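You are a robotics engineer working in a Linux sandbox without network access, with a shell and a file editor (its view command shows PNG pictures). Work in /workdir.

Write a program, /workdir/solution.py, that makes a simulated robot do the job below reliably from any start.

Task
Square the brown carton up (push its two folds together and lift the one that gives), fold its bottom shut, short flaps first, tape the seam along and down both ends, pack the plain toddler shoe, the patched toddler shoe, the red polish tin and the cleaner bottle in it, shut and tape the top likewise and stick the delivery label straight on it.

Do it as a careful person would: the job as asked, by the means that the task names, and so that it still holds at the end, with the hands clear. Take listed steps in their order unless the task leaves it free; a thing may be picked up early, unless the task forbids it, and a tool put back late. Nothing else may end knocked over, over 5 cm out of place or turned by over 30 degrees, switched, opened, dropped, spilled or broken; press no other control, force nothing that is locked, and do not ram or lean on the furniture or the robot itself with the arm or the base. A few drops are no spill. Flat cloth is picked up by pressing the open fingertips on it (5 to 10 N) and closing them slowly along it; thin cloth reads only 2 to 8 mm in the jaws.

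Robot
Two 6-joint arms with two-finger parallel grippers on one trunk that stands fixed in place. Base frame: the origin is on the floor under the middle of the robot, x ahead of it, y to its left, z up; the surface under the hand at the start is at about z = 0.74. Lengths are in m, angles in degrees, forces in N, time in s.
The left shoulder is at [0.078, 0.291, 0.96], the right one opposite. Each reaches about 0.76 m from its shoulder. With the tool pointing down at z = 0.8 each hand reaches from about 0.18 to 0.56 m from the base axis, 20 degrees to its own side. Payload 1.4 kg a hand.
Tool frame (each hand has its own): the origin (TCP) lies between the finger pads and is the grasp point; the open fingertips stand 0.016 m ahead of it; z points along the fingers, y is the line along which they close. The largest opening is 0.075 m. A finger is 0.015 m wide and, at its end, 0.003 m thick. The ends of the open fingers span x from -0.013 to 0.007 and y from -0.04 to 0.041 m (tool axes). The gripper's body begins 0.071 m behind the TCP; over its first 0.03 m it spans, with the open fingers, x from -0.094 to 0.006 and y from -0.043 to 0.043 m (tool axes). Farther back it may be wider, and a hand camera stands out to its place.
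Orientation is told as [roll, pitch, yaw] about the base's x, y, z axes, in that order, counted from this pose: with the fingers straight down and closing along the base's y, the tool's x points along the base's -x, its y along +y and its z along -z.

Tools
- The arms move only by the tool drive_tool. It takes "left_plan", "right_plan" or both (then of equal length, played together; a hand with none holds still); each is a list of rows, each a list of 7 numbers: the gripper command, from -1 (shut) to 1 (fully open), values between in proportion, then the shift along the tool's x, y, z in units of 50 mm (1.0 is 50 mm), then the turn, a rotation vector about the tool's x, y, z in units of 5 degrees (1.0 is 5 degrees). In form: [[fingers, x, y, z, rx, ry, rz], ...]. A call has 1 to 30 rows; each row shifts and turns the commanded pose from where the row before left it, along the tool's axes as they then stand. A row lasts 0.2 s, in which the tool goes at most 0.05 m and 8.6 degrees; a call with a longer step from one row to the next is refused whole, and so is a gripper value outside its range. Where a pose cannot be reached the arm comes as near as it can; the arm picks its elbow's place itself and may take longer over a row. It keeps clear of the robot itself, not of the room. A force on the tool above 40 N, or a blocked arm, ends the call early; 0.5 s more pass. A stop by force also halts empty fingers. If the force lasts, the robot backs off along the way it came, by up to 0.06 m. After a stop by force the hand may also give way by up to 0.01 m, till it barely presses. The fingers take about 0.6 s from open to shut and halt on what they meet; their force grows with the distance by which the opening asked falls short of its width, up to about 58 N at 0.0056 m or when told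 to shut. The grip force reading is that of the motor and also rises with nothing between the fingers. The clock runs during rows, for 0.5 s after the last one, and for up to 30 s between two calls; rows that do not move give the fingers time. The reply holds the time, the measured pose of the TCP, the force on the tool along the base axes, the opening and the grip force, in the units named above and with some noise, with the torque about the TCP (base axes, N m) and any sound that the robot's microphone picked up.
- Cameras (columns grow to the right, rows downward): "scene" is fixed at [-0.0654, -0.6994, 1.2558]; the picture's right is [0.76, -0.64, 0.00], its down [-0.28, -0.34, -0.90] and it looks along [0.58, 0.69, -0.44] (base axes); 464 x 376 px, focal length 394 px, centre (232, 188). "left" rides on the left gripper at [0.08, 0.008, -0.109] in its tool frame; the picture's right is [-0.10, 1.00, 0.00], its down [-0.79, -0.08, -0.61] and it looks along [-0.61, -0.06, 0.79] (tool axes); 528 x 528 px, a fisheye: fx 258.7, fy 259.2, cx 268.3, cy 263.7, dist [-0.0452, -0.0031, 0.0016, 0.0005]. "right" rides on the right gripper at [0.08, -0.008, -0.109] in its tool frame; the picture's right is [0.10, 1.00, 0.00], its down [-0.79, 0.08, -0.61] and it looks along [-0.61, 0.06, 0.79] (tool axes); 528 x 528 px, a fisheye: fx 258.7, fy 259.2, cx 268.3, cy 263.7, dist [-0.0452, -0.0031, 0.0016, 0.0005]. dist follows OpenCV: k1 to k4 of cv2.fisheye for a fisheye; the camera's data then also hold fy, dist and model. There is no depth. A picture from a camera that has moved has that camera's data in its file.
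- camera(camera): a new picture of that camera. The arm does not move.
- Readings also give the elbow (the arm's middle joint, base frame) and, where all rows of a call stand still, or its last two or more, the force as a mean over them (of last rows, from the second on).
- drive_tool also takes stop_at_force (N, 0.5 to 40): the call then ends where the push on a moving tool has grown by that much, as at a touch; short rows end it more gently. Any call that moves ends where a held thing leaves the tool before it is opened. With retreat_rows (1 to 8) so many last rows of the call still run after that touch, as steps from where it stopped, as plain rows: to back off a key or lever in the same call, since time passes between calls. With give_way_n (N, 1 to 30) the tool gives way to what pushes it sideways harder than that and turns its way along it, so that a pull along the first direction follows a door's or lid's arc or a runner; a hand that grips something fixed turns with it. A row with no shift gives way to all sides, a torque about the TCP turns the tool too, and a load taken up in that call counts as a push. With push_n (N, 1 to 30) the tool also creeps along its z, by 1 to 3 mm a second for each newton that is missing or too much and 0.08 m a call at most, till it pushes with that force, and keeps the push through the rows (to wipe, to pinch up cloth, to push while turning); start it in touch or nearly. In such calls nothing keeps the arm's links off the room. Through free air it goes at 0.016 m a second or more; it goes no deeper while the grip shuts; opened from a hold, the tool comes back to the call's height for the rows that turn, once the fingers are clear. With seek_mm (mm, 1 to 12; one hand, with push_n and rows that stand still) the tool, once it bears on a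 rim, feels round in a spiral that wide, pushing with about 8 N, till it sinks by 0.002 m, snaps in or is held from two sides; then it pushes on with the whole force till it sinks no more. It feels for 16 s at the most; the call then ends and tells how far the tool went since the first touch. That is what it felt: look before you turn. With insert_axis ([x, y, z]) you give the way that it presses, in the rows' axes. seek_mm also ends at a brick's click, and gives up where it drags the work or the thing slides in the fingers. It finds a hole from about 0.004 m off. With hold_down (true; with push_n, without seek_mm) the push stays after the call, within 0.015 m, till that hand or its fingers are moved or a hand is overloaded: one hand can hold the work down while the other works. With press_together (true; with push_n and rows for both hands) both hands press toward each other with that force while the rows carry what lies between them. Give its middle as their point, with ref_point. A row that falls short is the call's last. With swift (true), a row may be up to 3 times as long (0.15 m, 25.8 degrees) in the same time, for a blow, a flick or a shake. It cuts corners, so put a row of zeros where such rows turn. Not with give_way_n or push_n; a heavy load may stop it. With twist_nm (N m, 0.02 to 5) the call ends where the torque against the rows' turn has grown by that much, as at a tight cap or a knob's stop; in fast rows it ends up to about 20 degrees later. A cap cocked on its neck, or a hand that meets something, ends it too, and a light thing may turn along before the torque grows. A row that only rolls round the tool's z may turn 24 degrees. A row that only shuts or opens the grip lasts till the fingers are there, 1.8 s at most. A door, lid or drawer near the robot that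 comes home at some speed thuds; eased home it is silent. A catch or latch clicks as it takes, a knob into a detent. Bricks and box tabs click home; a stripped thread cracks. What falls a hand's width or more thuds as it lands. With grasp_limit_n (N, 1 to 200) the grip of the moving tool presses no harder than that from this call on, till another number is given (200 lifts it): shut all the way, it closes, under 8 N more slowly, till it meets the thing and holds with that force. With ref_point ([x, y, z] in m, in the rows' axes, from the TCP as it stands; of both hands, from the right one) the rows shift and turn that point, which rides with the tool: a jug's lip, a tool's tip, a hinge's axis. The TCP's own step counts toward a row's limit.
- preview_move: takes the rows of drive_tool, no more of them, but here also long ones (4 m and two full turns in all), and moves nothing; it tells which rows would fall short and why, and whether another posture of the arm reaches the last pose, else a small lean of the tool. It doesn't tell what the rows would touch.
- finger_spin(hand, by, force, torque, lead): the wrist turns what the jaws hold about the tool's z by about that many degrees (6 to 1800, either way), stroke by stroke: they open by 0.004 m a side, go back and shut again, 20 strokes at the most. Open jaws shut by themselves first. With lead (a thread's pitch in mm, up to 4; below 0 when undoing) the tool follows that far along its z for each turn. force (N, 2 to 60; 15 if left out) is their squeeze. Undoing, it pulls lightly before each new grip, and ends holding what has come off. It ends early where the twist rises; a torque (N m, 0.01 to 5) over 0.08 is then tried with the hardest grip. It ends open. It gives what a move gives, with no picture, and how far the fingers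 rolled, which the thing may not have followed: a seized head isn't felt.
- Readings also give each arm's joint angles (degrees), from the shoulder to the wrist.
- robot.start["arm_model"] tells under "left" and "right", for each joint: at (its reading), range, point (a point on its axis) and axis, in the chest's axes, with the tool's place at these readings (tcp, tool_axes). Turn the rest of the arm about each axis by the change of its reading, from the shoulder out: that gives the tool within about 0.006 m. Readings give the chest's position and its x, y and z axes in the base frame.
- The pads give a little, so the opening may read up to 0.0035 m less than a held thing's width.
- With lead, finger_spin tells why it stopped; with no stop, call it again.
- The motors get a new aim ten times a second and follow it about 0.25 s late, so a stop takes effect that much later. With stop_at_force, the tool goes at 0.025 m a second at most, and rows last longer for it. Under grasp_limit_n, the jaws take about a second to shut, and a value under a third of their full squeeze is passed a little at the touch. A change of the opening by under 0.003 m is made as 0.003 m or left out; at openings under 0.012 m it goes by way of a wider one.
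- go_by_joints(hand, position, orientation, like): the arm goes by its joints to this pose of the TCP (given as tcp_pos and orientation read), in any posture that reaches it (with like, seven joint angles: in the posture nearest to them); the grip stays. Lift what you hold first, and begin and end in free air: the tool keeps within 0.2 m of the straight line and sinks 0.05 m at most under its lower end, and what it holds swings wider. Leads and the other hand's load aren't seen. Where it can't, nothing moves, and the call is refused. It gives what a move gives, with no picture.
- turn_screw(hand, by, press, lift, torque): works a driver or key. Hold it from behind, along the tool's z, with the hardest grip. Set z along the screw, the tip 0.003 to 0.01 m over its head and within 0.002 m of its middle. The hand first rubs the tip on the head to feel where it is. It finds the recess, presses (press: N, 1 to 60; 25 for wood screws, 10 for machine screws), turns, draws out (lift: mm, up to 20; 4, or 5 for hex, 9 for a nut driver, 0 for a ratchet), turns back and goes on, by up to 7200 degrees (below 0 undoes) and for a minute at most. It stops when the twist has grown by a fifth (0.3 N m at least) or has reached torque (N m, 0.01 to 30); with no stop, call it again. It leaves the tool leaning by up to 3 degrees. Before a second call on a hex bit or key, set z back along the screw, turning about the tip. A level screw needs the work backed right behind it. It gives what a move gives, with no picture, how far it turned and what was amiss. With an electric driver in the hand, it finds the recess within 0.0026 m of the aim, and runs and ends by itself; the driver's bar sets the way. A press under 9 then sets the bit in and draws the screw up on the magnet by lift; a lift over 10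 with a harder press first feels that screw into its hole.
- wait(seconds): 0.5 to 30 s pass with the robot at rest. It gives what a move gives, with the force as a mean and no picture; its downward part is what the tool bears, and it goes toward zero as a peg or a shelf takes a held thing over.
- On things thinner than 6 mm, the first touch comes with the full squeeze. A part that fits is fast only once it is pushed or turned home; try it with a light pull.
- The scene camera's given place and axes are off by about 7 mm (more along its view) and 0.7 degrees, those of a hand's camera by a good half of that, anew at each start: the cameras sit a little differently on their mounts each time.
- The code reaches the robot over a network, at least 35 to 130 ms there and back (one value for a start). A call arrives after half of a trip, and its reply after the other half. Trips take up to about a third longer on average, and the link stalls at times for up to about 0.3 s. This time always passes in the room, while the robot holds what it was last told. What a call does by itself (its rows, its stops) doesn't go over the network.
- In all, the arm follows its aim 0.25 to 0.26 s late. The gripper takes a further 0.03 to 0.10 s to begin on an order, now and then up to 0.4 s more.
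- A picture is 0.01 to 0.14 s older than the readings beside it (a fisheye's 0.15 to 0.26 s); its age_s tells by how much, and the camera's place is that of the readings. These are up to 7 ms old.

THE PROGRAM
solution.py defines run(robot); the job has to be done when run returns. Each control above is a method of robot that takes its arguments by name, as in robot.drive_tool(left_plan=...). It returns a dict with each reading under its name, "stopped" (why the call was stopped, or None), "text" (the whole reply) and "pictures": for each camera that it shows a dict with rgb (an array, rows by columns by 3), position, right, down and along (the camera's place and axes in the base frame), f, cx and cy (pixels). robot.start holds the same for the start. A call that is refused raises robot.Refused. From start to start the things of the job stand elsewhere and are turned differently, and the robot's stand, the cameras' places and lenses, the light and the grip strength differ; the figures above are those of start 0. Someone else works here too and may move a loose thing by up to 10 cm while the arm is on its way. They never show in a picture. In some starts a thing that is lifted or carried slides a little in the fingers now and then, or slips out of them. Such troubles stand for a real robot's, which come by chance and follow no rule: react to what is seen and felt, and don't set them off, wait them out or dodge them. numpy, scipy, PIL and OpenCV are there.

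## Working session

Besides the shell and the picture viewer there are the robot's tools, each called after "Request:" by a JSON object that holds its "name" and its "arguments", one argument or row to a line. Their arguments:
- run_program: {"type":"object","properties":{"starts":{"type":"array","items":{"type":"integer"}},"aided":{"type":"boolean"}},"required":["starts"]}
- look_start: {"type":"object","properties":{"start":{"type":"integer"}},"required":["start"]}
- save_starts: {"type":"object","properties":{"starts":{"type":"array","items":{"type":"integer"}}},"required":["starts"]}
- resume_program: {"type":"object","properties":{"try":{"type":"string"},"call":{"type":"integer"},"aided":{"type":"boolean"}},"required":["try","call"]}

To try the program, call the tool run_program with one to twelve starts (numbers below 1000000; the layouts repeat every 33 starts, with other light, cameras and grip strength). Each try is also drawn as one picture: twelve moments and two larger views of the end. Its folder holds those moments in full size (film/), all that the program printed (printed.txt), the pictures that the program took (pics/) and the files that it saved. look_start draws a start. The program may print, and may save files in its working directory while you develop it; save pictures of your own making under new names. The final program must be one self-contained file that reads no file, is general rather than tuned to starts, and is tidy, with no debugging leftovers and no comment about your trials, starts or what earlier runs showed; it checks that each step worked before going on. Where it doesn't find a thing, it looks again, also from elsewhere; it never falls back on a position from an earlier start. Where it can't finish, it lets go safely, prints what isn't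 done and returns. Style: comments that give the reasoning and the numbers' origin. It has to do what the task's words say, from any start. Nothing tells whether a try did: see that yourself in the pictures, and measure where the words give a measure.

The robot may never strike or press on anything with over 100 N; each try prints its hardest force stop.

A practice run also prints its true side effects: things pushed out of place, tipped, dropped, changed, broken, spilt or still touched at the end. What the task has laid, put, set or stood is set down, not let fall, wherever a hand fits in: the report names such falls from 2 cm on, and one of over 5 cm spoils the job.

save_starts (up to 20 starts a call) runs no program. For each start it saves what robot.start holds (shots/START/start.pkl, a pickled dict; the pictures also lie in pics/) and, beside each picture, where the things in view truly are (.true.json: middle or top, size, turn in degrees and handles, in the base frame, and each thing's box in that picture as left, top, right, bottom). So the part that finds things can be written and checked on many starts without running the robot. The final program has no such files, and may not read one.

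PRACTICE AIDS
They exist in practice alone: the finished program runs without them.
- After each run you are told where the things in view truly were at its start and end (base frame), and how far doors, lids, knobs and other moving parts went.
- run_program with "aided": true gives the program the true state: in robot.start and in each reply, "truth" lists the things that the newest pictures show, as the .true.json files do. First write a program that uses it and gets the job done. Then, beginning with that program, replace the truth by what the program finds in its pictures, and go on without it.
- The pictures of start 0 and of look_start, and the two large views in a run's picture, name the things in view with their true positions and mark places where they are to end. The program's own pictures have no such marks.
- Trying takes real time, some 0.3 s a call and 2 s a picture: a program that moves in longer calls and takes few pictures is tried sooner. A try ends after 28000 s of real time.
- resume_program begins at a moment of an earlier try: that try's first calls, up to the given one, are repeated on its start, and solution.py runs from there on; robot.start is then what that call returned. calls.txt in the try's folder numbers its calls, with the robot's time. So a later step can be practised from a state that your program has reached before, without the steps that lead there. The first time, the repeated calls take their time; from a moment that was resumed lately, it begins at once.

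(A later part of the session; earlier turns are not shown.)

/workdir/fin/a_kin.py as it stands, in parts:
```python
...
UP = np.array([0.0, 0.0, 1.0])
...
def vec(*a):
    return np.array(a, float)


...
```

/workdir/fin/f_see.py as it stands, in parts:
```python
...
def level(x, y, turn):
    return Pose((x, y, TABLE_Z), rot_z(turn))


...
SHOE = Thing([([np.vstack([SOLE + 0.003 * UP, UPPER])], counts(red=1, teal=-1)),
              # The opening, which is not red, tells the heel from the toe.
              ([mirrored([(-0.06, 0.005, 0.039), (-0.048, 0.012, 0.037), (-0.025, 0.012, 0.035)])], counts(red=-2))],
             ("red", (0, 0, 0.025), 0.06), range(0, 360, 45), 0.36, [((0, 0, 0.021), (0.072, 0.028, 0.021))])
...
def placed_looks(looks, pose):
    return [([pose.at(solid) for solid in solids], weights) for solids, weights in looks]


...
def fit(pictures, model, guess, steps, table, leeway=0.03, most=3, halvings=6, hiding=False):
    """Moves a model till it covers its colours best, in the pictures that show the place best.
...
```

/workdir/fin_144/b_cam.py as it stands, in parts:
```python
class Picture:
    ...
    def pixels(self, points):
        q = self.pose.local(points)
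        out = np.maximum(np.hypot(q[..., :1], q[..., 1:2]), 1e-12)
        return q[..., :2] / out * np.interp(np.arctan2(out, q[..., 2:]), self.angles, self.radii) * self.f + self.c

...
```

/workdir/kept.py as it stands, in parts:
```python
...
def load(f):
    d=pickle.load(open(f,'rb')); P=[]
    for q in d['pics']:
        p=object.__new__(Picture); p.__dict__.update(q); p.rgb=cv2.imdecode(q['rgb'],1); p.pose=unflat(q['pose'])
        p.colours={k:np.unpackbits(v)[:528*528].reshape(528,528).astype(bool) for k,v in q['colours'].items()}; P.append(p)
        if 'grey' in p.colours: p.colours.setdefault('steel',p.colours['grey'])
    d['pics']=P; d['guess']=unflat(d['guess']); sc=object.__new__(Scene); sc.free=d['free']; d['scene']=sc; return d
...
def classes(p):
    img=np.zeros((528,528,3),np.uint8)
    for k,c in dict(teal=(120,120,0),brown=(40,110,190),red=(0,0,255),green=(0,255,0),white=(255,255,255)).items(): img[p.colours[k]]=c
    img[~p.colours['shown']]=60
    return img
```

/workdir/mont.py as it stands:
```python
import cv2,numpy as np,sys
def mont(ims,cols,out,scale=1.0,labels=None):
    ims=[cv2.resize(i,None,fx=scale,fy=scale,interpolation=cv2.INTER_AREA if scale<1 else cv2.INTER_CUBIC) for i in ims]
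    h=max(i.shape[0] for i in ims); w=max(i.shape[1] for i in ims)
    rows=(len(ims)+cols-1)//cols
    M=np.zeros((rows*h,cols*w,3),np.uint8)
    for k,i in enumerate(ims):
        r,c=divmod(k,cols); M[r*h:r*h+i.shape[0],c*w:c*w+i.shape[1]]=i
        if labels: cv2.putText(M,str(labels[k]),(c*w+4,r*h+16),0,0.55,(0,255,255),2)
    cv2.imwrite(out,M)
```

```bash
cd /workdir; cat fin/g_scene.py
```

```text
# Views for the first look round: the place looked at (x, y), from how far, how steeply down, swung by how much off
# the line from the shoulder, and rolled by how much. They cover the table, and differ enough in every joint to
# tell the arms' errors apart.
SURVEY = {"left": [(0.35, 0.25, 0.34, 85, 25, -40), (0.5, 0.15, 0.28, 85, 50, -40), (0.6, 0.05, 0.34, 40, 50, 0),
                   (0.45, -0.1, 0.4, 40, 50, -40), (0.4, 0.1, 0.4, 40, -25, -40), (0.35, 0.1, 0.28, 85, -50, 0),
                   (0.55, -0.1, 0.34, 60, -50, 40), (0.55, 0.2, 0.34, 60, -50, 40), (0.56, 0.3, 0.3, 60, 25, 0)],
          "right": [(0.6, -0.05, 0.34, 40, 50, 0), (0.4, -0.55, 0.34, 40, 50, 0), (0.6, -0.55, 0.4, 40, 25, -40),
                    (0.5, -0.5, 0.28, 85, 50, -40), (0.35, -0.5, 0.4, 60, 25, 40), (0.45, -0.15, 0.28, 72, -25, 0),
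                    (0.6, -0.35, 0.4, 40, -50, 40), (0.45, -0.4, 0.4, 40, -25, -40)]}
CELL = 0.005  # of the table's map


def view_pose(hand, target, distance, down, swing, roll=0.0):
    """The hand's pose whose camera has the target 14 degrees above its picture's middle, clear of the fingers."""
    out = rot_z(swing) @ unit((target - arm_base(hand)) * vec(1, 1, 0))
    ray = out * cs(down)[0] - UP * cs(down)[1]
    c, s = cs(down - 14 + 37.6)  # the camera looks 37.6 degrees off the fingers' line
    r = rot(ray, roll) @ tool_axes(out * c - UP * s, -out * s - UP * c)
    return Pose(target - distance * ray - r @ vec(0.08, 0.008 * SIDE[hand], -0.109), r)


def wall_at(y):
    return Pose((0.5, y + 0.5, 1)), vec(2, 0.5, 1)


class Scene:
    """What the hands' cameras have found out about the table and the things on it."""

    def __init__(self, rig):
        self.rig, self.places, self.tint = rig, {}, {}
        self.shapes, self.dropped = dict(THINGS), set()  # how each thing lies, and which have fallen unseen
        self.carton = None  # once it is squared
        self.outcomes = []  # how else it may be if the present step fails
        self.free = np.ones(table_grid(CELL).shape[:2], bool)  # table without clutter
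        self.edge, self.back = 0.0, MAP_X[1]  # the table's near edge, and the foot of the instruction card
        self.ends = MAP_Y  # the table's right and left end
        self.held = {h: None for h in HANDS}  # a thing's name and the grip on it
        self.home = self.rest = None  # where the gun was found, and where it lies meanwhile
        self.room = None  # that the work on the carton takes, as balls
        self.jammed = False  # whether a long flap has barred the short ones
        self.untaped = False  # whether the long flaps are down, but not yet taped
        self.hold = None  # where the carton was when the left hand took hold of them

    def spot(self, x, y, turn, from_edge, from_end=0.0):
        """A work place. With no turn given it points at the left shoulder."""
        x, y = max(x, self.edge + from_edge), max(y, self.ends[0] + from_end)
        return level(x, y, heading(arm_base("left") - vec(x, y, 0)) if turn is None else turn)

    def on_table(self, points):
        cells = np.round((points[..., :2] - (MAP_X[0], MAP_Y[0])) / CELL).astype(int)
        inside = np.clip(cells, 0, np.array(self.free.shape) - 1)
        return self.free[inside[..., 0], inside[..., 1]] & np.all(cells == inside, axis=-1)

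    def survey(self):
        rig, shots, arms = self.rig, [], []
        rig.blocks["unseen things"] = (Pose((0.5, 0, TABLE_Z)), vec(1, 1, 0.095))
        rig.blocks["wall"] = wall_at(0.41)  # it can be no nearer than the robot's stand lets it
        rig.blocks["unseen back"] = (Pose((0.9, 0, TABLE_Z)), vec(0.22, 1, 0.4))

        def shoot(hand):
            picture = rig.picture(hand)
            shots.append((hand, rig.joints(hand), picture))
            arms.append(np.vstack([rig.balls(h) for h in HANDS]))

        for h in HANDS:
            shoot(h)
        rig.park(*HANDS)
        for h in HANDS:
            for x, y, *how in SURVEY[h]:
                with contextlib.suppress(Trouble):  # one view less does no harm
                    rig.travel(h, view_pose(h, vec(x, y, TABLE_Z), *how))
                    shoot(h)
            rig.park(h)
        self.tint = {h: table_tint([picture for hand, _, picture in shots if hand == h]) for h in HANDS}
        rig.arms = calibrate(shots, {h: rig.arms[h].mount for h in HANDS}, self.tint)
        pictures = [picture for _, _, picture in shots]
        for (h, _, picture), balls in zip(shots, arms):
            sort_colours(picture, self.tint[h], balls)
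        self.map_table(pictures)
        del rig.blocks["unseen things"], rig.blocks["unseen back"]

    def map_table(self, pictures):
        """The table is where any picture shows its paint; what else stands on it is clutter to keep clear of."""
        grid, blocks = table_grid(CELL), self.rig.blocks
        x, y = grid[..., 0], grid[..., 1]
        bare = np.any([picture.sample(picture.colours["paint"].astype(np.uint8), grid)
                       * (np.linalg.norm(grid - picture.pose.p, axis=-1) < 0.75) for picture in pictures], axis=0)
        bare = ndimage.binary_opening(ndimage.binary_closing(bare, np.ones((4, 4))), np.ones((3, 3)))
        columns = np.flatnonzero(bare.sum(axis=0) > 15)
        self.edge, self.ends = np.median(x[bare[:, columns].argmax(axis=0), 0]), y[0, columns[[0, -1]]]
        self.free = (x >= self.edge) & (x <= x[bare.sum(axis=1) > 30].max()) & (y >= self.ends[0]) & (y <= self.ends[1])
        clutter = self.free & ~bare
        blocks["wall"] = wall_at(max(self.ends[1] + 0.045, 0.41))  # it stands 6 cm from the table's left end

        def find(*names):
            for name in names:
                for block, half in bulk_blocks(THINGS[name], self.locate(name, "left" if names[0] == "label" else "right", pictures)):
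                    # A thing also hides the table beside it, the more the higher it is.
                    clutter[np.all(abs(block.local(grid)[..., :2]) < half[:2] + 0.012 + 2 * half[2], axis=-1)] = False

        # The instruction card is the one wide thing behind the carton. It leans back by 30 degrees.
        find("gun", "carton")
        wide = ndimage.binary_opening(clutter & (abs(y + 0.17) < 0.3) & (x > self.edge + 0.3), np.ones((4, 30)))
        if wide.any():
            self.back = x[wide].min()
            low, high = np.percentile(y[wide & (x < self.back + 0.08)], (0, 100))
            foot = Pose((self.back, (low + high) / 2, TABLE_Z), rot(vec(0, 1, 0), 29))
            blocks["instructions"] = (foot @ Pose((0.1, 0, 0.1)), vec(0.1, (high - low) / 2, 0.23))
            self.free &= (x < self.back) | (y < low) | (y > high)
            log("   card", self.back.round(3), round(low, 2), round(high, 2))
        find("label", *GOODS)
        # The patch is a tan cap on the toe.
        shoes, toe = [self.places[name] for name in GOODS[:2]], cuboid((0.054, 0.06, 0.066), (-0.006, 0, 0.006), (0.018,))
        shoes.sort(key=lambda at: sum(p.sample(np.float32(p.colours["brown"]), level(*at).at(toe)[None]).sum() for p in pictures))
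        for name, place in zip(GOODS, shoes):
            self.put(name, place)
        pieces, count = ndimage.label(ndimage.binary_opening(clutter & self.free, np.ones((7, 7))))
        for n in range(1, count + 1):
            middle, size, turn = cv2.minAreaRect(grid[pieces == n][:, :2].astype(np.float32))
            blocks[f"clutter {n}"] = (level(*middle, turn), vec(size[0] / 2 + 0.005, size[1] / 2 + 0.005, 0.11))
            log("   clutter", np.round(middle, 2), np.round(size, 2))
        self.free &= ~ndimage.binary_dilation(pieces > 0, iterations=2)
        log("   edge", self.edge.round(3), "ends", self.ends)

    def look(self, hand):
        picture = self.rig.picture(hand)
        sort_colours(picture, self.tint[hand], np.vstack([self.rig.balls(h) for h in HANDS]))
        return picture

    def views(self, hand, target, distance, down):
        """Pictures of a place, one after the other, each from a new side."""
        rig, used = self.rig, []
        options = itertools.product((1, 1.2, 1.45, 1.7, 2.1), (0, -12, 12, -24, -34), (0, 25, -25, 50, -50))
        for farther, steeper, swing in sorted(options, key=lambda o: 60 * o[0] + abs(o[1]) + 0.4 * abs(o[2])):
            pose = view_pose(hand, target, distance * farther, down + steeper, swing)
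            if margin(hand, pose) < 5 or any(np.linalg.norm(pose.p - p) < 0.1 for p in used):
                continue
            balls = rig.balls(hand, pose)
            if min(rig.room(balls), gap_between(balls, rig.balls(OTHER[hand]))) > 0.03:
                used.append(pose.p)
                try:
                    rig.travel(hand, pose)
                except Trouble:
                    continue
                yield self.look(hand)

    def put(self, name, place, shape=None):
        self.places[name], self.shapes[name] = vec(place[0], place[1], wrap(place[2])), shape or THINGS[name]
        for i, block in enumerate(bulk_blocks(THINGS[name], self.at(name))):
            self.rig.blocks[f"{name} {i}"] = block

    def at(self, name):
        return level(*self.places[name]) @ self.shapes[name].lie

    def upright(self, name):
        return self.shapes[name].lie.r[2, 2] > 0.9

    def remove(self, name):
        """The thing has left the table, or is about to."""
        self.rig.blocks = {key: block for key, block in self.rig.blocks.items() if not key.startswith(name)}

    def search(self, name, pictures):
        """Looks for a thing in the pictures: first where it was, then all over. Notes its place if it is found."""
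        others = [block for key, block in self.rig.blocks.items() if key.startswith(tuple(THINGS)) and not key.startswith(name)]

        def vacant(at):
            return all(np.any(abs(block.local(at)[:2]) > half[:2]) for block, half in others)

        def possible(at):  # the goods and the label lie on the carton's left; far right there is red clutter
            return self.on_table(at) and vacant(at) and (name in ("gun", "carton") or at[1] > (-0.5 if name in self.dropped else -0.3))

        def fitted(shape, guess, **how):
            steps = vec(shape.spot[2] / 5, shape.spot[2] / 5, 10 * (len(shape.turns) > 1))
            place, agrees = fit(pictures, lambda x: placed_looks(shape.looks, level(*x) @ shape.lie), guess, steps, self.on_table,
                                hiding=shape.hiding, **how)
            middle, halfway = (level(*place) @ shape.lie).at(np.outer((1, 0.5), THINGS[name].spot[1]))
            return agrees * (possible(middle) and possible(halfway) if shape.hiding else vacant(middle)), place, shape

        def anywhere(shape):
            colour, patch, size = shape.spot[0], shape.lie.at(shape.spot[1]), shape.spot[2]
            seen = [at[:2] for at in spots(pictures, colour, patch[2], size) if possible(at)]
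            guesses = [(*(at - (rot_z(turn) @ patch)[:2]), turn) for at in seen[:8] for turn in shape.turns]
            if shape.hiding:  # the patch may face away from the camera
                guesses += [self.places[name] + (0, 0, turn) for turn in (-20, 0, 20)]
            rough = [fitted(shape, guess, leeway=0.05, halvings=3) for guess in guesses]
            # A fit that has turned far has either a better guess than its own, or a turn that the thing can't have.
            rough = sorted((t for t, guess in zip(rough, guesses) if shape.hiding or abs(t[1][2] - guess[2]) < 40), key=lambda t: t[0])
            return max((fitted(shape, t[1]) for t in rough[-4 if shape.hiding else -2:]), key=lambda t: t[0], default=(0, None, shape))

        # Red things that touch make one patch, so those whose places are known are taken out of it.
        settled = [other for other in ("gun", *GOODS) if other != name and other not in self.dropped and f"{other} 0" in self.rig.blocks]
        pictures = [without(picture, [self.at(other).at(solid) for other in settled for solid in THINGS[other].looks[0][0]], "red")
                    for picture in pictures]
        shape = THINGS[name] if self.upright(name) else self.shapes[name]
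        if name in self.dropped:
            if name != "carton":  # its card has the colour of the tape and of the shoes' soles
                card = [block.at(cuboid(*np.outer(half + 0.01, (-1, -0.5, 0, 0.5, 1))))
                        for key, (block, half) in self.rig.blocks.items() if key.startswith("carton")]
                pictures = [without(picture, card) for picture in pictures]
            agrees, place, shape = max(map(anywhere, FALLEN.get(name, [shape])), key=lambda t: t[0])
        else:
            agrees, place, _ = fitted(shape, self.places[name]) if name in self.places else (0, None, shape)
            if agrees < shape.sure or np.linalg.norm((place - self.places[name])[:2]) > 0.015:
                agrees, place, _ = max(anywhere(shape), (agrees, place, shape), key=lambda t: t[0])
        if len(pictures) < 6: keep(name, pictures, self.places.get(name), place)  # dev
        log("   search", name, compare(name, place), "q%.2f" % agrees, "" if shape.lie.r[2, 2] > 0.9 else shape.lie.r[2].round(1))
        if agrees >= shape.sure:
            self.put(name, place, shape)
            self.dropped.discard(name)
        return agrees >= shape.sure

    def locate(self, name, hand, pictures=()):
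        """Finds a thing in the pictures, or else in new ones: of where it was, then of the whole table."""
        def more():
            if name in self.places:
                distance = 0.15 + 1.2 * THINGS[name].spot[2] + 0.12 * (name in self.dropped)
                yield from itertools.islice(self.views(hand, self.at(name).at(THINGS[name].spot[1]) * (1, 1, 0) + TABLE_Z * UP, distance, 68), 2)
                self.dropped.add(name)  # it may have been knocked over
            if self.untaped:  # the left hand has to let the flaps go first
                return
            for h in (hand, OTHER[hand]):
                self.rig.park(OTHER[h])
                for x, y in ((0.4, 0.0), (0.6, 0.05), (0.55, 0.3 * SIDE[h]), (0.35, 0.3 * SIDE[h]), (0.45, 0.55 * SIDE[h])):
                    yield from itertools.islice(self.views(h, vec(x, y - 0.1 * (h == "right"), TABLE_Z), 0.32, 60), 1)

        if not (pictures and self.search(name, pictures)):
            pictures = []
            for picture in more():
                pictures.append(picture)
                if len(pictures) > (name in self.dropped) and self.search(name, pictures):  # it takes two to tell how it lies
                    break
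            else:
                raise Trouble(f"the {name} is not to be seen")
            if len(pictures) > 2:
                self.rig.park(OTHER[hand])
        return self.at(name)

    def known(self, name, hand):
        """Where a thing lies; one that has fallen is looked for first."""
        return self.locate(name, hand) if name in self.dropped else self.at(name)

    def set_carton(self, carton):
        self.remove("carton")
        self.carton, self.rig.blocks["carton"] = carton, carton.block()

    def carton_pictures(self, *hands):
        """Two pictures of the carton, low enough to show where it meets the table."""
        pictures = []
        for h in hands:
            pictures += itertools.islice(self.views(h, self.carton.block()[0].p - 0.03 * UP, 0.36, 45), 2 // len(hands))
        return pictures

    def fit_carton(self, pictures, carton, shear_step=0.0):
        x = (*carton.place, carton.shear)
        for steps in ((0.02, 0.02, 6, 0), (0.006, 0.006, 2, shear_step)):
            x, agrees = fit(pictures, lambda x: carton.at(x).looks(), x, steps, self.on_table, leeway=0.04, most=4, halvings=4)
        return carton.at(x), agrees

    def locate_carton(self, *hands, shear_step=0.0):
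        """Fits the carton where it should be; failing that, from guesses all round and with new pictures."""
        pictures = self.carton_pictures(*hands)
        carton, agrees = max((self.fit_carton(pictures, c, shear_step) for c in (self.carton, *self.outcomes)), key=lambda f: f[1])
        for _ in range(2):
            if agrees < 0.8:
                guesses = itertools.product((-0.07, 0, 0.07), (-0.07, 0, 0.07), (-25, 0, 25))
                carton, agrees = max((self.fit_carton(pictures, carton.at(carton.place + by), shear_step) for by in guesses), key=lambda f: f[1])
                self.set_carton(carton)
                pictures = self.carton_pictures(*hands)
                carton, agrees = self.fit_carton(pictures, carton, shear_step)
        self.set_carton(carton)
        keep("carton", pictures, carton, vec(*carton.place, carton.shear))  # dev
        log("   carton", compare("box", carton), "shear %.0f q%.2f" % (carton.shear, agrees))
        if agrees < 0.8:
            raise Trouble("the carton does not look as it should")
        self.outcomes = []
        return carton
```

```bash
cd /workdir; cat fin/h_goods.py; cat kept.py
```

```text
def tipped(place, r, corner=FINGERTIP):
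    """The hand's pose with axes r that has a corner of its fingertips at a place."""
    return Pose(place - r @ corner, r)


def leaning(direction, lean):
    """Tool axes: fingers down, their ramp facing a direction, then pointing that way by `lean` degrees."""
    return rot_z(direction) @ rot(vec(0, 1, 0), -lean) @ FINGERS_DOWN


def clear_of(pose, by=0.06):
    """Where the hand comes from, and goes back to."""
    return pose.shifted(by * unit(UP - pose.r[:, 2]))


def easiest(options, merit):
    """The first option of full merit (1), else the best one, after its merit; (0, None) if none has any."""
    found = (0.0, None)
    for option in options:
        found = max(found, (merit(option), option), key=lambda f: f[0])
        if found[0] >= 1:
            break
    return found


def best(options, merit, what):
    most, found = easiest(options, merit)
    if most <= 0:
        raise Trouble(f"no way is found to {what}")
    log("   best", what, found if not isinstance(found, Pose) and len(str(found)) < 60 else "", round(most, 2))
    return found


# How a thing is held: the hand's pose in the thing's frame, the opening to come with, the least and the most
# that the jaws read on it, and their force.
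Grip = collections.namedtuple("Grip", "pose opening widths force")
PAD, PAD_TIP = vec(-0.009, 0, 0), vec(-0.003, 0, 0.011)  # the pads' middle, and their end


def shoe_grip(side, ramp, lean):
    """A shoe's sides taper, and it slips from a grip across them. So one finger goes inside and pinches the collar;
    with the hand tilted by 13 degrees, as the collar is, the shoe stays level."""
    tip = vec(-0.043 if ramp == 0 else -0.037, 0.02 * side, 0.02)
    return Grip(tipped(tip, rot(vec(1, 0, 0), 13 * side) @ leaning(ramp, lean)), 0.029, (0.0012, 0.012), 35)


def round_grip(name, direction, lean):
    """Far off, the hand leans so much that its camera nears the table: then it takes the tin with its tips, the bottle by its cap."""
    if name == "tin":
        height, width, point = (0.02, 0.058, PAD) if lean <= 52 else (0.016, 0.058, PAD_TIP)
    else:
        height, width, point = (0.05 if lean else 0.064, 0.038, PAD) if lean <= 60 else (0.08, 0.024, PAD_TIP)
    return Grip(tipped(height * UP, leaning(direction, lean), point), 0.075, (width - 0.006, width + 0.003), 20)


def lying_grip(direction, lean):
    """The fallen bottle, round its middle. Jaws that come 35 degrees askew hold it so, and read about 60 mm."""
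    pose = tipped(0.02 * UP, leaning(direction, lean), (PAD + PAD_TIP) / 2)
    return Grip(LYING_BOTTLE.lie.inverse() @ pose, 0.075, (0.03, 0.066), 20)


# The gun is carried with the camera behind it. For taping the camera has to be on the nose's side, and the grip
# near the gun's weight, 4.5 N.
GUN_CARRY = Grip(Pose((0, 0, 0.031), leaning(0, 0)), 0.06, (0.015, 0.026), 200)
GUN_WORK = GUN_CARRY._replace(pose=Pose((0.035, 0, 0.029), leaning(180, 0)))
ROLLER, ROLLER_RADIUS = vec(0.229, -0.033, 0.029), 0.008  # as felt against the carton, with the give of the grip


def gun_grip(along, ramp, lean):
    return GUN_CARRY._replace(pose=tipped(vec(along, 0, 0.028), leaning(ramp, lean), PAD))


def all_grips(name):
    """The ways to hold a thing, the steadier ones first."""
    if name == "gun":
        ways = [(0, 20), (0, 35), (0, 48), (180, 0), (180, 15), (180, 28), (0, 0), (0, -15), (180, -20), (180, -35)]
        return [GUN_CARRY, GUN_WORK] + [gun_grip(along, *way) for along in (0, 0.03, -0.035) for way in ways]
    if "shoe" in name:
        return [shoe_grip(side, ramp, lean) for lean in (0, 10, 20, 30) for ramp in (0, 180) for side in (1, -1)]
    leans = (0, 20, 35, 45, 52, 55) if name == "tin" else (0, 20, 35, 45, 52, 60, 68, 75, -45)
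    return [round_grip(name, direction, lean) for lean in leans for direction in range(0, 360, 15 if lean < 50 else 5)]


def grip_ease(scene, hand, name, at, grip):
    pose = at @ grip.pose
    return scene.rig.ease(hand, [pose, clear_of(pose)], grip.opening, name)


def take(scene, hand, name, choose):
    """Grips a thing and lifts it; `choose` gives the grip for the place where it is found. Returns that grip."""
    rig = scene.rig
    at = scene.locate(name, hand)
    for _ in range(5):
        grip = choose(at)
        rig.fingers(**{hand: grip.opening})
        rig.travel(hand, clear_of(at @ grip.pose))
        rig.settle(hand)
        # Someone may have moved it meanwhile: go on only if it is still before the fingers.
        at = scene.locate(name, hand, [scene.look(hand)])
        pose = at @ grip.pose
        if np.linalg.norm(clear_of(pose).p - rig.goal[hand].p) < 0.012 and np.linalg.norm(turn_between(pose.r, rig.goal[hand].r)) < 10:
            break
    else:
        raise Trouble(f"the {name} does not stay in one place")
    rig.move(speed=0.05, rest=1, **{hand: [clear_of(pose), pose]})
    with contextlib.suppress(Trouble):  # the pinch may lever a shoe against the table for a moment; the grip's width decides
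        rig.fingers(rows=7, force=grip.force, **{hand: 0})
    check_grip(rig, hand, name, grip)
    scene.remove(name)
    note_held(scene, hand, name, grip)
    rig.move(speed=0.06, **{hand: pose.shifted(0.045 * UP)})
    check_grip(rig, hand, name, grip)
    return grip


def note_held(scene, hand, name, grip):
    inverse = grip.pose.inverse()
    load = Load(placed(inverse, bulk_balls(THINGS[name], Pose((0, 0, 0)))))
    if name == "gun":
        load = load._replace(weight=4.5, middle=inverse.at((0.11, 0.015, 0.029)), point=inverse.at(ROLLER))
    scene.rig.load[hand], scene.held[hand] = load, (name, grip)


def check_grip(rig, hand, name, grip):
    if not grip.widths[0] < rig.opening(hand) < grip.widths[1]:
        raise Trouble(f"the {name} is not in the {hand} hand as it should be")


def release(scene, hand, opening):
    scene.rig.load[hand], scene.held[hand] = NO_LOAD, None
    scene.rig.fingers(rows=4, **{hand: opening})


def set_down(scene, hand, to):
    rig, (name, grip) = scene.rig, scene.held[hand]
    pose = to @ grip.pose
    rig.travel(hand, pose.shifted(0.04 * UP), speed=0.15)
    rig.settle(hand)
    check_grip(rig, hand, name, grip)
    rig.move(speed=0.06, **{hand: pose.shifted(0.012 * UP)})
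    rig.load[hand] = rig.load[hand]._replace(weight=0.0)  # the table takes it over
    rig.move(speed=0.03, rest=2, **{hand: pose.shifted(0.004 * ("shoe" in name) * UP)})  # a shoe sags in the pinch
    scene.put(name, (*to.p[:2], heading(to.r[:, 0])))
    release(scene, hand, grip.opening - 0.007 * ("shoe" in name))
    rig.move(speed=0.08, **{hand: clear_of(pose)})


def fits(scene, name, at, room):
    """Whether a thing can stand there: on the table, and with that much room to the other things."""
    balls = bulk_balls(THINGS[name], at)
    feet = balls[-len(balls) // 2:] if name == "gun" else balls  # the gun's handle may overhang
    return (np.all((feet[:, :2] > (scene.edge + 0.025, scene.ends[0] + 0.025)) & (feet[:, :2] < (scene.back, scene.ends[1] - 0.04)))
            and scene.rig.room(balls, "table", name) > room)


def carry_plan(scene, hand, name, at, places, grips=None):
    """The ease with which a hand can take a thing from where it lies to one of these places, the grip and the place."""
    is_round, arrivals = name in ("tin", "bottle") and not grips, {}

    def arrival(grip):
        options = places
        if is_round:  # it may arrive turned any way
            options = (level(*to.p[:2], heading(to.p - arm_base(hand)) + turn - heading(-grip.pose.r[:, 0]))
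                       for to in places for turn in (0, 25, -25, 50, -50, 80, -80))
        return easiest(options, lambda to: grip_ease(scene, hand, name, to, grip))

    def merit(grip):
        ease, kind = grip_ease(scene, hand, name, at, grip), tuple(np.round(grip.pose.r[2], 3)) if is_round else id(grip)
        if ease > 0 and kind not in arrivals:
            arrivals[kind] = arrival(grip)[0]
        return min(ease, arrivals.get(kind, 0))

    ease, grip = easiest(grips or all_grips(name), merit)
    return ease, grip, grip and arrival(grip)[1]


def take_for(scene, hand, name, places, grips=None):
    """Takes a thing with a grip that suits one of these places, and returns that place."""
    plans = []

    def choose(at):
        plans.append(best([carry_plan(scene, hand, name, at, places, grips)], lambda plan: plan[0], f"carry the {name}"))
        return plans[-1][1]

    take(scene, hand, name, choose)
    return plans[-1][2]


def carry(scene, hand, name, places, grips=None):
    set_down(scene, hand, take_for(scene, hand, name, places, grips))


def places_near(at, reach, step, turns):
    """Places round one, the nearest first; 10 degrees of turn count as 1 cm."""
    steps = np.arange(-reach, reach + 1e-6, step)
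    ways = sorted(itertools.product(steps, steps, turns), key=lambda w: math.hypot(w[0], w[1]) + abs(w[2]) / 1000)
    return (level(at.p[0] + x, at.p[1] + y, heading(at.r[:, 0]) + turn) for x, y, turn in ways)


def turn_bottle(scene):
    """The fallen bottle can be stood up only from its cap's side: it is laid within easy reach, as nearly that way
    round as can be. Returns whether a hand could do that."""
    grips = [lying_grip(end + askew, lean) for askew in (0, 20, -20, 35, -35) for lean in (0, 20, 35, 48, 58, -20, -35, -50) for end in (0, 180)]

    def places(hand, turn):
        near = (level(*at.p[:2], heading(at.p - arm_base(hand)) + turn) @ LYING_BOTTLE.lie for at in places_near(scene.spot(*RIGHTING), 0.21, 0.03, (0,)))
        return list(itertools.islice((at for at in near if fits(scene, "bottle", at, 0.04)), 8))

    options = ((hand, places(hand, turn)) for turn in (0, 30, -30, 60, -60, 100, -100, 140, -140, 180) for hand in HANDS)
    ease, option = easiest(options, lambda o: carry_plan(scene, o[0], "bottle", scene.at("bottle"), o[1], grips)[0] / 0.3)
    if ease > 0:
        hand, to = option
        scene.rig.park(OTHER[hand])
        carry(scene, hand, "bottle", to, grips)
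        scene.dropped.add("bottle")  # it may roll
        scene.known("bottle", hand)
    return ease > 0


def roll_shoe(scene, name):
    """Takes a fallen shoe across its heel, and lets it go rolled by 60 degrees toward its sole: it sinks on to its next side."""
    rig, lie = scene.rig, scene.shapes[name].lie
    hold = lie.at((-0.03, 0, 0.02)) * (1, 1, 0) + 0.032 * UP
    grips = [Grip(lie.inverse() @ tipped(hold, leaning(end, lean), PAD_TIP), 0.066, (0.03, 0.056), 30) for lean in (0, 20, -20, 35, 48) for end in (0, 180)]
    rolls = [Pose((0, 0, 0), rot(vec(1, 0, 0), angle)) @ lie for angle in (60, -60)]
    rolls = [roll.shifted((0.008 - roll.at(np.vstack([SOLE, UPPER]))[:, 2].min()) * UP) for roll in rolls if roll.r[2, 2] > lie.r[2, 2]]
    near = (at for at in places_near(scene.spot(*RIGHTING), 0.2, 0.05, range(-150, 181, 30)) if fits(scene, name, at, 0.045))
    places = [at @ roll for at in itertools.islice(near, 150) for roll in rolls]
    hand = best(HANDS, lambda h: carry_plan(scene, h, name, scene.at(name), places, grips)[0] / 0.5, f"turn the {name} over")
    rig.park(OTHER[hand])
    to = take_for(scene, hand, name, places, grips)
    pose = (to @ scene.held[hand][1].pose).shifted(-0.008 * UP)  # on the table: else it would roll back off the lower fingertip
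    rig.travel(hand, pose.shifted(0.04 * UP), speed=0.15)
    rig.settle(hand)
    rig.move(speed=0.03, rest=2, **{hand: pose})
    scene.put(name, (*to.p[:2], heading(to.r[:, 0])))
    scene.dropped.add(name)
    release(scene, hand, rig.opening(hand) + 0.012)
    rig.move(speed=0.04, **{hand: [pose @ Pose((0, 0, -0.045)), clear_of(pose, 0.09)]})
    scene.known(name, hand)


def bring(scene, name, places):
    """Stands a thing at one of these places, with the hand that can."""
    for _ in range(4):
        if "shoe" in name and not scene.upright(name):
            roll_shoe(scene, name)
    for turns_left in (3, 2, 1, 0):
        ease, hand = easiest(HANDS, lambda h: carry_plan(scene, h, name, scene.at(name), places)[0] / 0.5)
        if name != "bottle" or scene.upright(name) or ease > 0.8 or not turns_left or not turn_bottle(scene):
            break
    if hand is None:
        raise Trouble(f"no way is found to reach the {name}")
    scene.rig.park(OTHER[hand])
    carry(scene, hand, name, places)


def lowering(name):
    """How the right hand packs a thing: its grips, its way down in the carton's frame, and the opening that frees it.

    The floor is 228 by 158 mm. The shoes lie along the long walls, the tin at their heels, and the bottle stands
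    in the lane between them. The hand is tilted toward the robot so that the wrist's motor clears the far flap.
    """
    def way(r, *steps):
        return [tipped(vec(s, f, z), rot(vec(1, 0, 0), -tilt) @ r) for s, f, z, tilt in steps]

    directions = sorted(range(-180, 180, 15), key=lambda d: abs(d - 20))
    if name == "plain shoe":
        return [shoe_grip(-1, 0, 0)], way(leaning(0, 0), (-0.025, -0.03, 0.255, 24), (-0.005, -0.045, 0.13, 27),
                                          (-0.005, -0.058, 0.05, 27), (-0.005, -0.0645, 0.039, 27)), 0.016
    if name == "patched shoe":
        return [shoe_grip(-1, 0, 0)], way(leaning(0, 0), (-0.025, -0.005, 0.255, 10), (-0.005, 0.008, 0.13, 7),
                                          (-0.005, 0.02, 0.045, 3), (-0.005, 0.026, 0.03, 2)), 0.02
    if name == "tin":
        return [round_grip(name, d, 35) for d in directions], way(leaning(180, 35), (-0.068, 0, 0.24, 10), (-0.068, -0.002, 0.08, 10),
                                                                  (-0.072, -0.004, 0.03, 10), (-0.078, -0.004, 0.017, 10)), 0.068
    return [round_grip(name, d, 0) for d in directions], way(leaning(180, 0), (0.004, -0.01, 0.275, 14), (0.004, 0, 0.13, 4),
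                                                             (0.004, 0, 0.07, 0), (0.004, 0, 0.057, 0)), 0.052


def seen_in_carton(scene, name, at, pictures):
    """Whether the pictures show a thing about there, on the carton's floor. Its shade takes off some colour."""
    def model(x):
        return placed_looks(THINGS[name].looks, level(*x).shifted(0.008 * UP))

    x, agrees = fit(pictures, model, (*at.p[:2], heading(at.r[:, 0])), (0.008, 0.008, 8), scene.on_table, halvings=2)
    keep("packed " + name, pictures, at, x)  # dev
    log("   seen", name, "q%.2f" % agrees)
    return agrees > THINGS[name].sure / 2


def pack(scene, name):
    """The left hand can't reach into the carton, nor the right one to the goods: the table between them is the relay."""
    rig, (grips, way, opening) = scene.rig, lowering(name)
    lies = scene.at(name)

    def ease(at):
        return max(grip_ease(scene, "right", name, at, grip) for grip in grips[:7])

    if np.all(abs(scene.carton.frame().local(lies.p)[:2]) < (LONG, SHORT)):  # it has slipped from the fingers over the carton
        if seen_in_carton(scene, name, lies, list(itertools.islice(scene.views("right", lies.p, 0.33, 85), 2))):
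            return scene.remove(name)
        scene.dropped.add(name)
    if ease(scene.known(name, "right")) < 0.6 or not scene.upright(name):
        turns = (0, -15, 15, -30, 30, 45) if "shoe" in name else (0,)
        relays = (at for at in places_near(scene.spot(*RELAY), 0.06, 0.02, turns) if fits(scene, name, at, 0.02) and ease(at) > 0.8)
        bring(scene, name, list(itertools.islice(relays, 60)))
    rig.park("left")
    box = scene.locate_carton("right").frame()
    grip = take(scene, "right", name, lambda at: best(grips, lambda g: grip_ease(scene, "right", name, at, g), f"grip the {name}"))
    way = [box @ pose for pose in way]
    rig.travel("right", way[0], speed=0.15)
    rig.settle("right")
    check_grip(rig, "right", name, grip)
    rig.move(speed=0.06, right=way[1:-1])
    with contextlib.suppress(Trouble):  # it may come to rest a little early
        rig.move(speed=0.03, rest=1, right=way[-1])
    release(scene, "right", opening)
    lies = way[-1] @ grip.pose.inverse()
    scene.places[name] = vec(*lies.p[:2], heading(lies.r[:, 0]))
    rig.move(speed=0.08, right=[way[-1].shifted(-0.025 * way[-1].r[:, 2]), way[1], way[0]])
    log("   packed", peek(name, box))
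    if not seen_in_carton(scene, name, lies, [scene.look("right")]):
        raise Trouble(f"the {name} is not to be seen in the carton")
# kept.py: load fits saved by keep(); draw overlays
import glob,pickle,sys,os
from mont import mont
src=''.join(open(f).read() for f in sorted(glob.glob('/workdir/fin/[a-z]_*.py')))
spy=open('/workdir/dev/spy.py').read().replace('open("log.txt", "w")','open("/dev/null","w")')
exec(src+spy); DRY=True
def load(f):
    d=pickle.load(open(f,'rb')); P=[]
    for q in d['pics']:
        p=object.__new__(Picture); p.__dict__.update(q); p.rgb=cv2.imdecode(q['rgb'],1); p.pose=unflat(q['pose'])
        p.colours={k:np.unpackbits(v)[:528*528].reshape(528,528).astype(bool) for k,v in q['colours'].items()}; P.append(p)
        if 'grey' in p.colours: p.colours.setdefault('steel',p.colours['grey'])
    d['pics']=P; d['guess']=unflat(d['guess']); sc=object.__new__(Scene); sc.free=d['free']; d['scene']=sc; return d
def true_carton(d):
    T=d['truth']; g=d['guess']
    if 'brown carton' not in T: return None
    th=next((T[n]['now'] for n in('left wall','right wall') if n in T),None)
    if th is None and 'back wall' in T: th=180-T['back wall']['now']
    f=T['brown carton']; c=np.array(f['centre'][:2])
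    if 'back wall' in T: mid=(c+T['back wall']['centre'][:2])/2
    else: return None
    return vec(*mid, f['yaw']+180*round((g.place[2]-f['yaw'])/180), 90-th)
def draw(p,parts,col,img=None):
    img=p.rgb[...,::-1].copy() if img is None else img
    for solids,_ in parts:
        for s in solids:
            try: h=spatial.ConvexHull(s,qhull_options='QJ')
            except Exception: continue
            E={tuple(sorted(e)) for t in h.simplices for e in itertools.combinations(t,2)} if len(s)>8 else [(i,j) for i in range(len(s)) for j in range(i) if bin(i^j).count('1')==1]
            for i,j in E: cv2.polylines(img,[np.round(16*p.pixels(np.linspace(s[i],s[j],8))).astype(np.int32)],False,col,1,cv2.LINE_AA,4)
    return img
def classes(p):
    img=np.zeros((528,528,3),np.uint8)
    for k,c in dict(teal=(120,120,0),brown=(40,110,190),red=(0,0,255),green=(0,255,0),white=(255,255,255)).items(): img[p.colours[k]]=c
    img[~p.colours['shown']]=60
    return img
```

```bash
cd /workdir; ls runs/150_start351/ | head -80; grep -v '^#' runs/150_start351/log.txt | grep -n -i -E "search|trouble|step|best" | sed -n 1,200p | cut -c1-200 | tail -60; grep -n "def keep" -A22 dev/spy.py
```

```text
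calls.txt
film
film.png
fit_062_gun.pkl
fit_067_gun.pkl
fit_080_carton.pkl
fit_091_carton.pkl
fit_102_carton.pkl
fit_140_carton.pkl
fit_156_carton.pkl
fit_185_carton.pkl
fit_201_carton.pkl
fit_240_carton.pkl
fit_243_gun.pkl
fit_248_gun.pkl
fit_256_held_gun.pkl
fit_308_carton.pkl
fit_324_carton.pkl
fit_340_carton.pkl
fit_344_plain_shoe.pkl
fit_349_plain_shoe.pkl
fit_369_carton.pkl
fit_375_plain_shoe.pkl
fit_379_plain_shoe.pkl
fit_384_plain_shoe.pkl
fit_399_carton.pkl
fit_403_plain_shoe.pkl
fit_408_plain_shoe.pkl
fit_423_carton.pkl
fit_427_plain_shoe.pkl
fit_432_plain_shoe.pkl
fit_447_carton.pkl
fit_451_plain_shoe.pkl
fit_456_plain_shoe.pkl
fit_471_carton.pkl
fit_475_plain_shoe.pkl
fit_480_plain_shoe.pkl
fit_495_carton.pkl
fit_498_gun.pkl
fit_503_gun.pkl
fit_515_gun.pkl
log.txt
pics
printed.txt
solution.py
states.pkl
3:   search gun 0.427 -0.505 9 q0.84 
4:   search carton 0.504 -0.145 -77 off 0 -1 0 q1.02 
6:   search label 0.695 0.203 25 off -1 -0 1 q0.96 
7:   search plain shoe 0.532 0.259 242 off -0 0 1 q0.62 
8:   search patched shoe 0.429 0.127 -3 off -1 0 1 q0.48 
9:   search tin 0.561 0.136 0 off -0 1 0 q0.78 
10:   search bottle 0.703 0.005 0 off -1 1 0 q0.67 
16:   best reach the left fold 0 1
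17:   best reach the left fold 0 1
18:   search gun 0.426 -0.504 8 off 4 -0 -1 q0.74 
19:   best carry the gun  1
20:   search gun 0.424 -0.505 10 off 2 -1 1 q0.94 
23:   search carton 0.506 -0.143 -77 off 2 1 0 q0.97 
24:   best reach the flat carton (33, 0) 1
25:   best reach the flat carton (33, 0) 1
26:   search carton 0.442 -0.247 -89 off -0 -1 2 q0.99 
27:   best reach the flat carton (33, 0) 1
28:   best reach the flat carton (33, 0) 1
29:   search carton 0.438 -0.257 -91 off 2 -1 2 q1.00 
31:   best reach the left fold 0 1
32:   best back the left fold 52 2
46:   best stand the carton up -8 1.67
49:   best reach the short flaps 0 1.76
50:   best reach the short flaps 10 1.46
61:   best reach the near flap 0 1.1
78:   search gun 0.322 -0.700 24 off 3 1 -0 q0.78 
79:   best grip the gun  1
80:   search gun 0.324 -0.699 24 off 5 2 0 q0.86 
112:   best reach the carton's ends 0.25 2.05
113:   best reach the carton's ends 1.0 4.31
117:   best stand the carton up -8 1.72
120:   search plain shoe 0.532 0.258 -117 off 0 -1 2 q0.65 
121:   best carry the plain shoe  1
122:   search plain shoe 0.532 0.262 -119 off 0 3 -0 q0.67 
123:TROUBLE  a move was stopped: stopped in row 5 (left hand): the held thing left the tool; the commanded pose is now the measured one | _play < move < travel < set_down < carry < bring < pack
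126:   search plain shoe 0.552 0.269 50 off 9 15 179 q0.61 
127:   search plain shoe 0.547 0.257 40 off 4 3 169 q0.43 
128:   best carry the plain shoe  1
129:   search plain shoe 0.548 0.259 48 off 5 5 176 q0.64 
130:TROUBLE  the plain shoe is not in the left hand as it should be | check_grip < take < take_for < carry < bring < pack
133:   search plain shoe 0.544 0.263 40 off 4 4 174 q0.44 
134:   best carry the plain shoe  1
135:   search plain shoe 0.545 0.265 44 off 5 6 178 q0.63 
136:TROUBLE  the plain shoe is not in the left hand as it should be | check_grip < take < take_for < carry < bring < pack
139:   search plain shoe 0.543 0.266 35 off 6 2 172 q0.44 
140:   best carry the plain shoe  1
141:   search plain shoe 0.543 0.269 41 off 6 5 178 q0.63 
142:TROUBLE  the plain shoe is not in the left hand as it should be | check_grip < take < take_for < carry < bring < pack
145:   search plain shoe 0.540 0.269 34 off 5 2 174 q0.45 
146:   best carry the plain shoe  1
147:   search plain shoe 0.540 0.271 38 off 5 4 178 q0.62 
148:TROUBLE  the plain shoe is not in the left hand as it should be | check_grip < take < take_for < carry < bring < pack
151:   search plain shoe 0.537 0.272 30 off 4 2 174 q0.45 
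152:   best carry the plain shoe  1
153:   search plain shoe 0.539 0.274 33 off 6 4 177 q0.61 
154:TROUBLE  the plain shoe is not in the left hand as it should be | check_grip < take < take_for < carry < bring < pack
157:   search gun 0.320 -0.704 25 off 5 0 1 q0.73 
158:   best carry the gun  1
159:   search gun 0.316 -0.707 26 off 1 -3 2 q0.98 
160:   search gun 0.432 -0.507 9 off 5 1 0 q0.76 
109:def keep(name, pictures, guess, x):
110-    if DRY or not KEEP: return
111-    pics = [dict(rgb=cv2.imencode(".png", p.rgb)[1], pose=flat(p.pose), f=p.f, c=p.c, angles=p.angles, radii=p.radii, colours={k: np.packbits(v) for k, v in p.colours.items()}) for p in pictures]
112-    pickle.dump(dict(name=name, pics=pics, guess=flat(guess), x=x, truth=SPY.now, free=SPY.scene.free), open("fit_%03d_%s.pkl" % (SPY.n, name.replace(" ", "_")), "wb"))
113-KEEP = True
114-def felt(rig, hand):
115-    q, load = rig.joints(hand), rig.load[hand]
116-    lag = joints_for(hand, rig.aim[hand]) - q - give_under(hand, q, load.middle, load.weight * UP) - rig.trim[hand]
117-    G = np.array([give_under(hand, q, load.point, e) for e in np.eye(3)]).T
118-    W = vec(0.1, 0.1, 0.1, 1, 1, 1) * JOINT_STIFFNESS
119-    return np.linalg.lstsq(G * W[:, None], lag * W, rcond=None)[0]
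120-def true_box(box):
121-    if not SPY.truth or DRY: return ""
122-    SPY.camera(camera="scene"); t = SPY.now.get("brown carton")
123-    return "" if not t else "wall %s y%.0f t%s" % (np.round(1000 * box.local(t["centre"])).astype(int).tolist(), wrap(t["yaw"] - heading(box.r[:, 0])), t.get("tilt"))
124-def tips(box, **corner):
125-    rig = SPY.rig
126-    out = " ".join("%s%s" % (h[0].upper(), np.round(1000 * box.local(rig.pose(h).at(c))).astype(int).tolist()) for h, c in corner.items())
127-    if not SPY.truth or DRY: return out
128-    SPY.camera(camera="scene"); t = true_place("box")
129-    w = SPY.now.get("brown carton")
130-    return out + (" box %s" % np.round(1000 * box.local((*t[0][:2], TABLE_Z))[:2]).astype(int).tolist() if t else "") + (" y%.1f t%s" % ((w["yaw"] - heading(box.r[:, 0]) + 90) % 180 - 90, w.get("tilt")) if w else "")
131-_cmd = Rig._command; OVER = {}
```

```bash
cd /workdir; cat fin/k_job.py; grep -n "RELAY\|RIGHTING" fin/*.py | cut -c1-220
```

```text
def put_gun_back(scene):
    def away():  # at its handle or at its roll; 5 cm and 30 degrees are allowed
        ends = cuboid((0, 0.125), (0,), (0,))
        return np.linalg.norm(scene.at("gun").at(ends) - scene.home.at(ends), axis=1).max() > 0.029

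    if scene.home is None:
        return
    right_gun(scene)
    if away():
        scene.rig.park("left")
        carry(scene, "right", "gun", list(places_near(scene.home, 0.01, 0.01, (0, -5, 5))))
        scene.locate("gun", "right")
        if away():
            raise Trouble("the gun does not lie where it was found")


# Each step: what it does, the function and its further arguments, and how many steps to go back if it fails.
STEPS = (("look round", (Scene.survey,), 0),
         ("put the tape gun aside", (put_gun_aside,), 0),
         ("put the goods aside", (put_goods_aside,), 0),
         ("slide the flat carton into reach", (slide_flat,), 0),
         ("square the carton up", (square_up,), 1),
         ("stand it bottom up", (stand_up, FIRST_STAND), 0),
         ("fold the short bottom flaps", (fold_short, FIRST_STAND), 0),
         ("bring it between the hands", (shift, SEALING), 0),
         ("have the tape gun ready", (put_gun_aside,), 0),
         ("fold the long bottom flaps", (fold_long,), 0),
         ("tape the bottom", (tape,), 2),
         ("put the tape gun aside again", (put_gun_aside,), 0),
         ("tip the carton over", (tip_over,), 0),
         ("stand it upright", (stand_up, PACKING), 0),
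         *((f"pack the {name}", (pack, name), 0) for name in GOODS),
         ("bring the carton between the hands", (shift, SEALING), 0),
         ("fold the short top flaps", (fold_short, SEALING), 0),
         ("set it straight again", (shift, SEALING), 0),
         ("have the tape gun ready again", (put_gun_aside,), 0),
         ("fold the long top flaps", (fold_long,), 0),
         ("tape the top", (tape,), 2),
         ("put the tape gun down", (put_gun_down,), 0),
         ("stick the label on", (stick_label,), 0),
         ("see that the label lies straight", (check_label,), 0),
         ("put the tape gun back", (put_gun_back,), 0),
         ("take the hands away", (lambda scene: scene.rig.park(*HANDS),), 0))


def let_go(scene):
    """After a setback: draws the hands back, puts down what they still hold, and parks them.

    A hand that holds flaps down stays, unless the gun has fallen: getting that back takes room.
    """
    rig = scene.rig

    def loosen(h):
        if scene.held[h]:
            name, grip = scene.held[h]
            rig.fingers(rows=5, force=grip.force, **{h: 0})
            if grip.widths[0] < rig.opening(h) < grip.widths[1]:
                return
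            under = rig.pose(h) @ grip.pose.inverse()
            scene.put(name, (*under.p[:2], heading(under.r[:, 0])))  # it has fallen about there
            scene.dropped.add(name)
        release(scene, h, max(rig.opening(h) + 0.012, 0.02))

    def draw_back(h):
        if np.linalg.norm(rig.pose(h).p - PARKED[h].p) > 0.03:
            rig.move(speed=0.05, **{h: clear_of(rig.pose(h), 0.03)})

    def unload(h):
        if scene.held[h]:
            name, grip = scene.held[h]
            places = (at @ scene.shapes[name].lie for at in places_near(level(*scene.places[name]), 0.12, 0.02, (0, -20, 20)))
            set_down(scene, h, best(places, lambda at: fits(scene, name, at, 0.01) and grip_ease(scene, h, name, at, grip), f"put the {name} down"))

    def attempt(action, argument):
        with contextlib.suppress(Exception):  # each of these is worth doing even if the one before has failed
            action(argument)

    def free_hands():
        return ("right",) if holds_flaps(scene) else HANDS

    for hand in free_hands():
        attempt(loosen, hand)
    if scene.untaped and ("gun" in scene.dropped or not holds_flaps(scene)):
        attempt(free_flaps, scene)
    for action, hand in itertools.product((draw_back, unload, rig.park), free_hands()):
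        attempt(action, hand)
    if scene.carton:
        attempt(scene.locate_carton, "right")


def run(robot):
    robot = spied(robot)  # dev
    scene, done, setbacks = Scene(Rig(robot)), 0, collections.Counter()
    done = resumed(scene)  # dev
    while done < len(STEPS):
        what, (step, *arguments), back = STEPS[done]
        if checkpoint(scene, done): return  # dev
        try:
            step(scene, *arguments)
            done += 1
        except Exception as trouble:  # whatever it is, a refused call too: the hands have to let go safely
            print(f"Trying to {what}: {trouble}")
            if halted(scene, trouble): return  # dev
            setbacks[done] += 1
            if setbacks[done] > 5:
                scene.hold = None
                # The last two steps tidy up, and are still tried.
                following = max(done + 1, len(STEPS) - 2)
                print("Not done:", "; ".join(what for what, _, _ in STEPS[done:following]))
                done = following
            else:
                done -= back
            let_go(scene)
fin/h_goods.py:208:        near = (level(*at.p[:2], heading(at.p - arm_base(hand)) + turn) @ LYING_BOTTLE.lie for at in places_near(scene.spot(*RIGHTING), 0.21, 0.03, (0,)))
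fin/h_goods.py:229:    near = (at for at in places_near(scene.spot(*RIGHTING), 0.2, 0.05, range(-150, 181, 30)) if fits(scene, name, at, 0.045))
fin/h_goods.py:308:        relays = (at for at in places_near(scene.spot(*RELAY), 0.06, 0.02, turns) if fits(scene, name, at, 0.02) and ease(at) > 0.8)
fin/i_carton.py:10:RELAY = (0.42, -0.06, 45, 0.06)
fin/i_carton.py:11:RIGHTING = (0.4, 0.08, 0, 0.08)  # of goods that have fallen over
```

```bash
cd /workdir; cat > t_flip.py <<'EOF'
from kept import *
import sys
files=sys.argv[1:]
imgs=[]
for f in files:
    d=load(f); name=d['name']; x=d['x']; T=d['truth']
    key=[k for k in T if name.split()[0] in k and 'shoe' in k]
    t=T[key[0]] if key else None
    print(f, np.round(x,3), t and (t['centre'],t['yaw'],t.get('tilt')))
    for turn in (0,180):
        pl,q=fit(d['pics'],lambda x: placed_looks(SHOE.looks,level(*x)),x+vec(0,0,turn),vec(0.012,0.012,10),d['scene'].on_table)
        print('   turn',turn,np.round(pl,3),'q%.2f'%q)
    for p in d['pics']:
        c=p.pixels(level(*x).p[None]+0.02*UP)[0].astype(int)
        r=70
        a=np.clip(c,r,528-r)
        for im in (p.rgb[...,::-1].copy(),classes(p)):
            imgs.append(cv2.resize(im[a[1]-r:a[1]+r,a[0]-r:a[0]+r],None,fx=2.2,fy=2.2,interpolation=cv2.INTER_CUBIC))
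while len(imgs)%4: imgs.append(imgs[0]*0)
cv2.imwrite('v/m1.png',np.vstack([np.hstack(imgs[i:i+4]) for i in range(0,len(imgs),4)]))
EOF
rm -f v/m1.png; python3 t_flip.py runs/150_start351/fit_{344,349,375,379,384,403}_plain_shoe.pkl
```

```text
runs/150_start351/fit_344_plain_shoe.pkl [   0.532    0.258 -116.875] ([0.532, 0.259, 0.761], 151.0, 0)
   turn 0 [   0.532    0.257 -116.875] q0.65
   turn 180 [ 0.535  0.264 55.625] q0.36
runs/150_start351/fit_349_plain_shoe.pkl [   0.532    0.262 -119.375] ([0.532, 0.259, 0.761], 151.0, 0)
   turn 0 [   0.532    0.262 -119.375] q0.71
   turn 180 [ 0.537  0.268 63.125] q0.48
runs/150_start351/fit_375_plain_shoe.pkl [ 0.552  0.269 50.   ] ([0.543, 0.254, 0.761], 141.0, 0)
   turn 0 [ 0.551  0.269 50.   ] q0.60
   turn 180 [  0.544   0.26  230.   ] q0.62
runs/150_start351/fit_379_plain_shoe.pkl [ 0.547  0.257 40.   ] ([0.543, 0.254, 0.761], 141.0, 0)
   turn 0 [ 0.548  0.259 40.938] q0.43
   turn 180 [  0.544   0.254 233.75 ] q0.70
runs/150_start351/fit_384_plain_shoe.pkl [ 0.548  0.259 47.5  ] ([0.543, 0.254, 0.761], 141.0, 0)
   turn 0 [ 0.549  0.259 47.188] q0.66
   turn 180 [  0.545   0.256 231.25 ] q1.07
runs/150_start351/fit_403_plain_shoe.pkl [ 0.544  0.263 40.   ] ([0.54, 0.259, 0.761], 136.0, 0)
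   turn 0 [ 0.545  0.263 38.75 ] q0.44
   turn 180 [  0.539   0.259 228.75 ] q0.69
```

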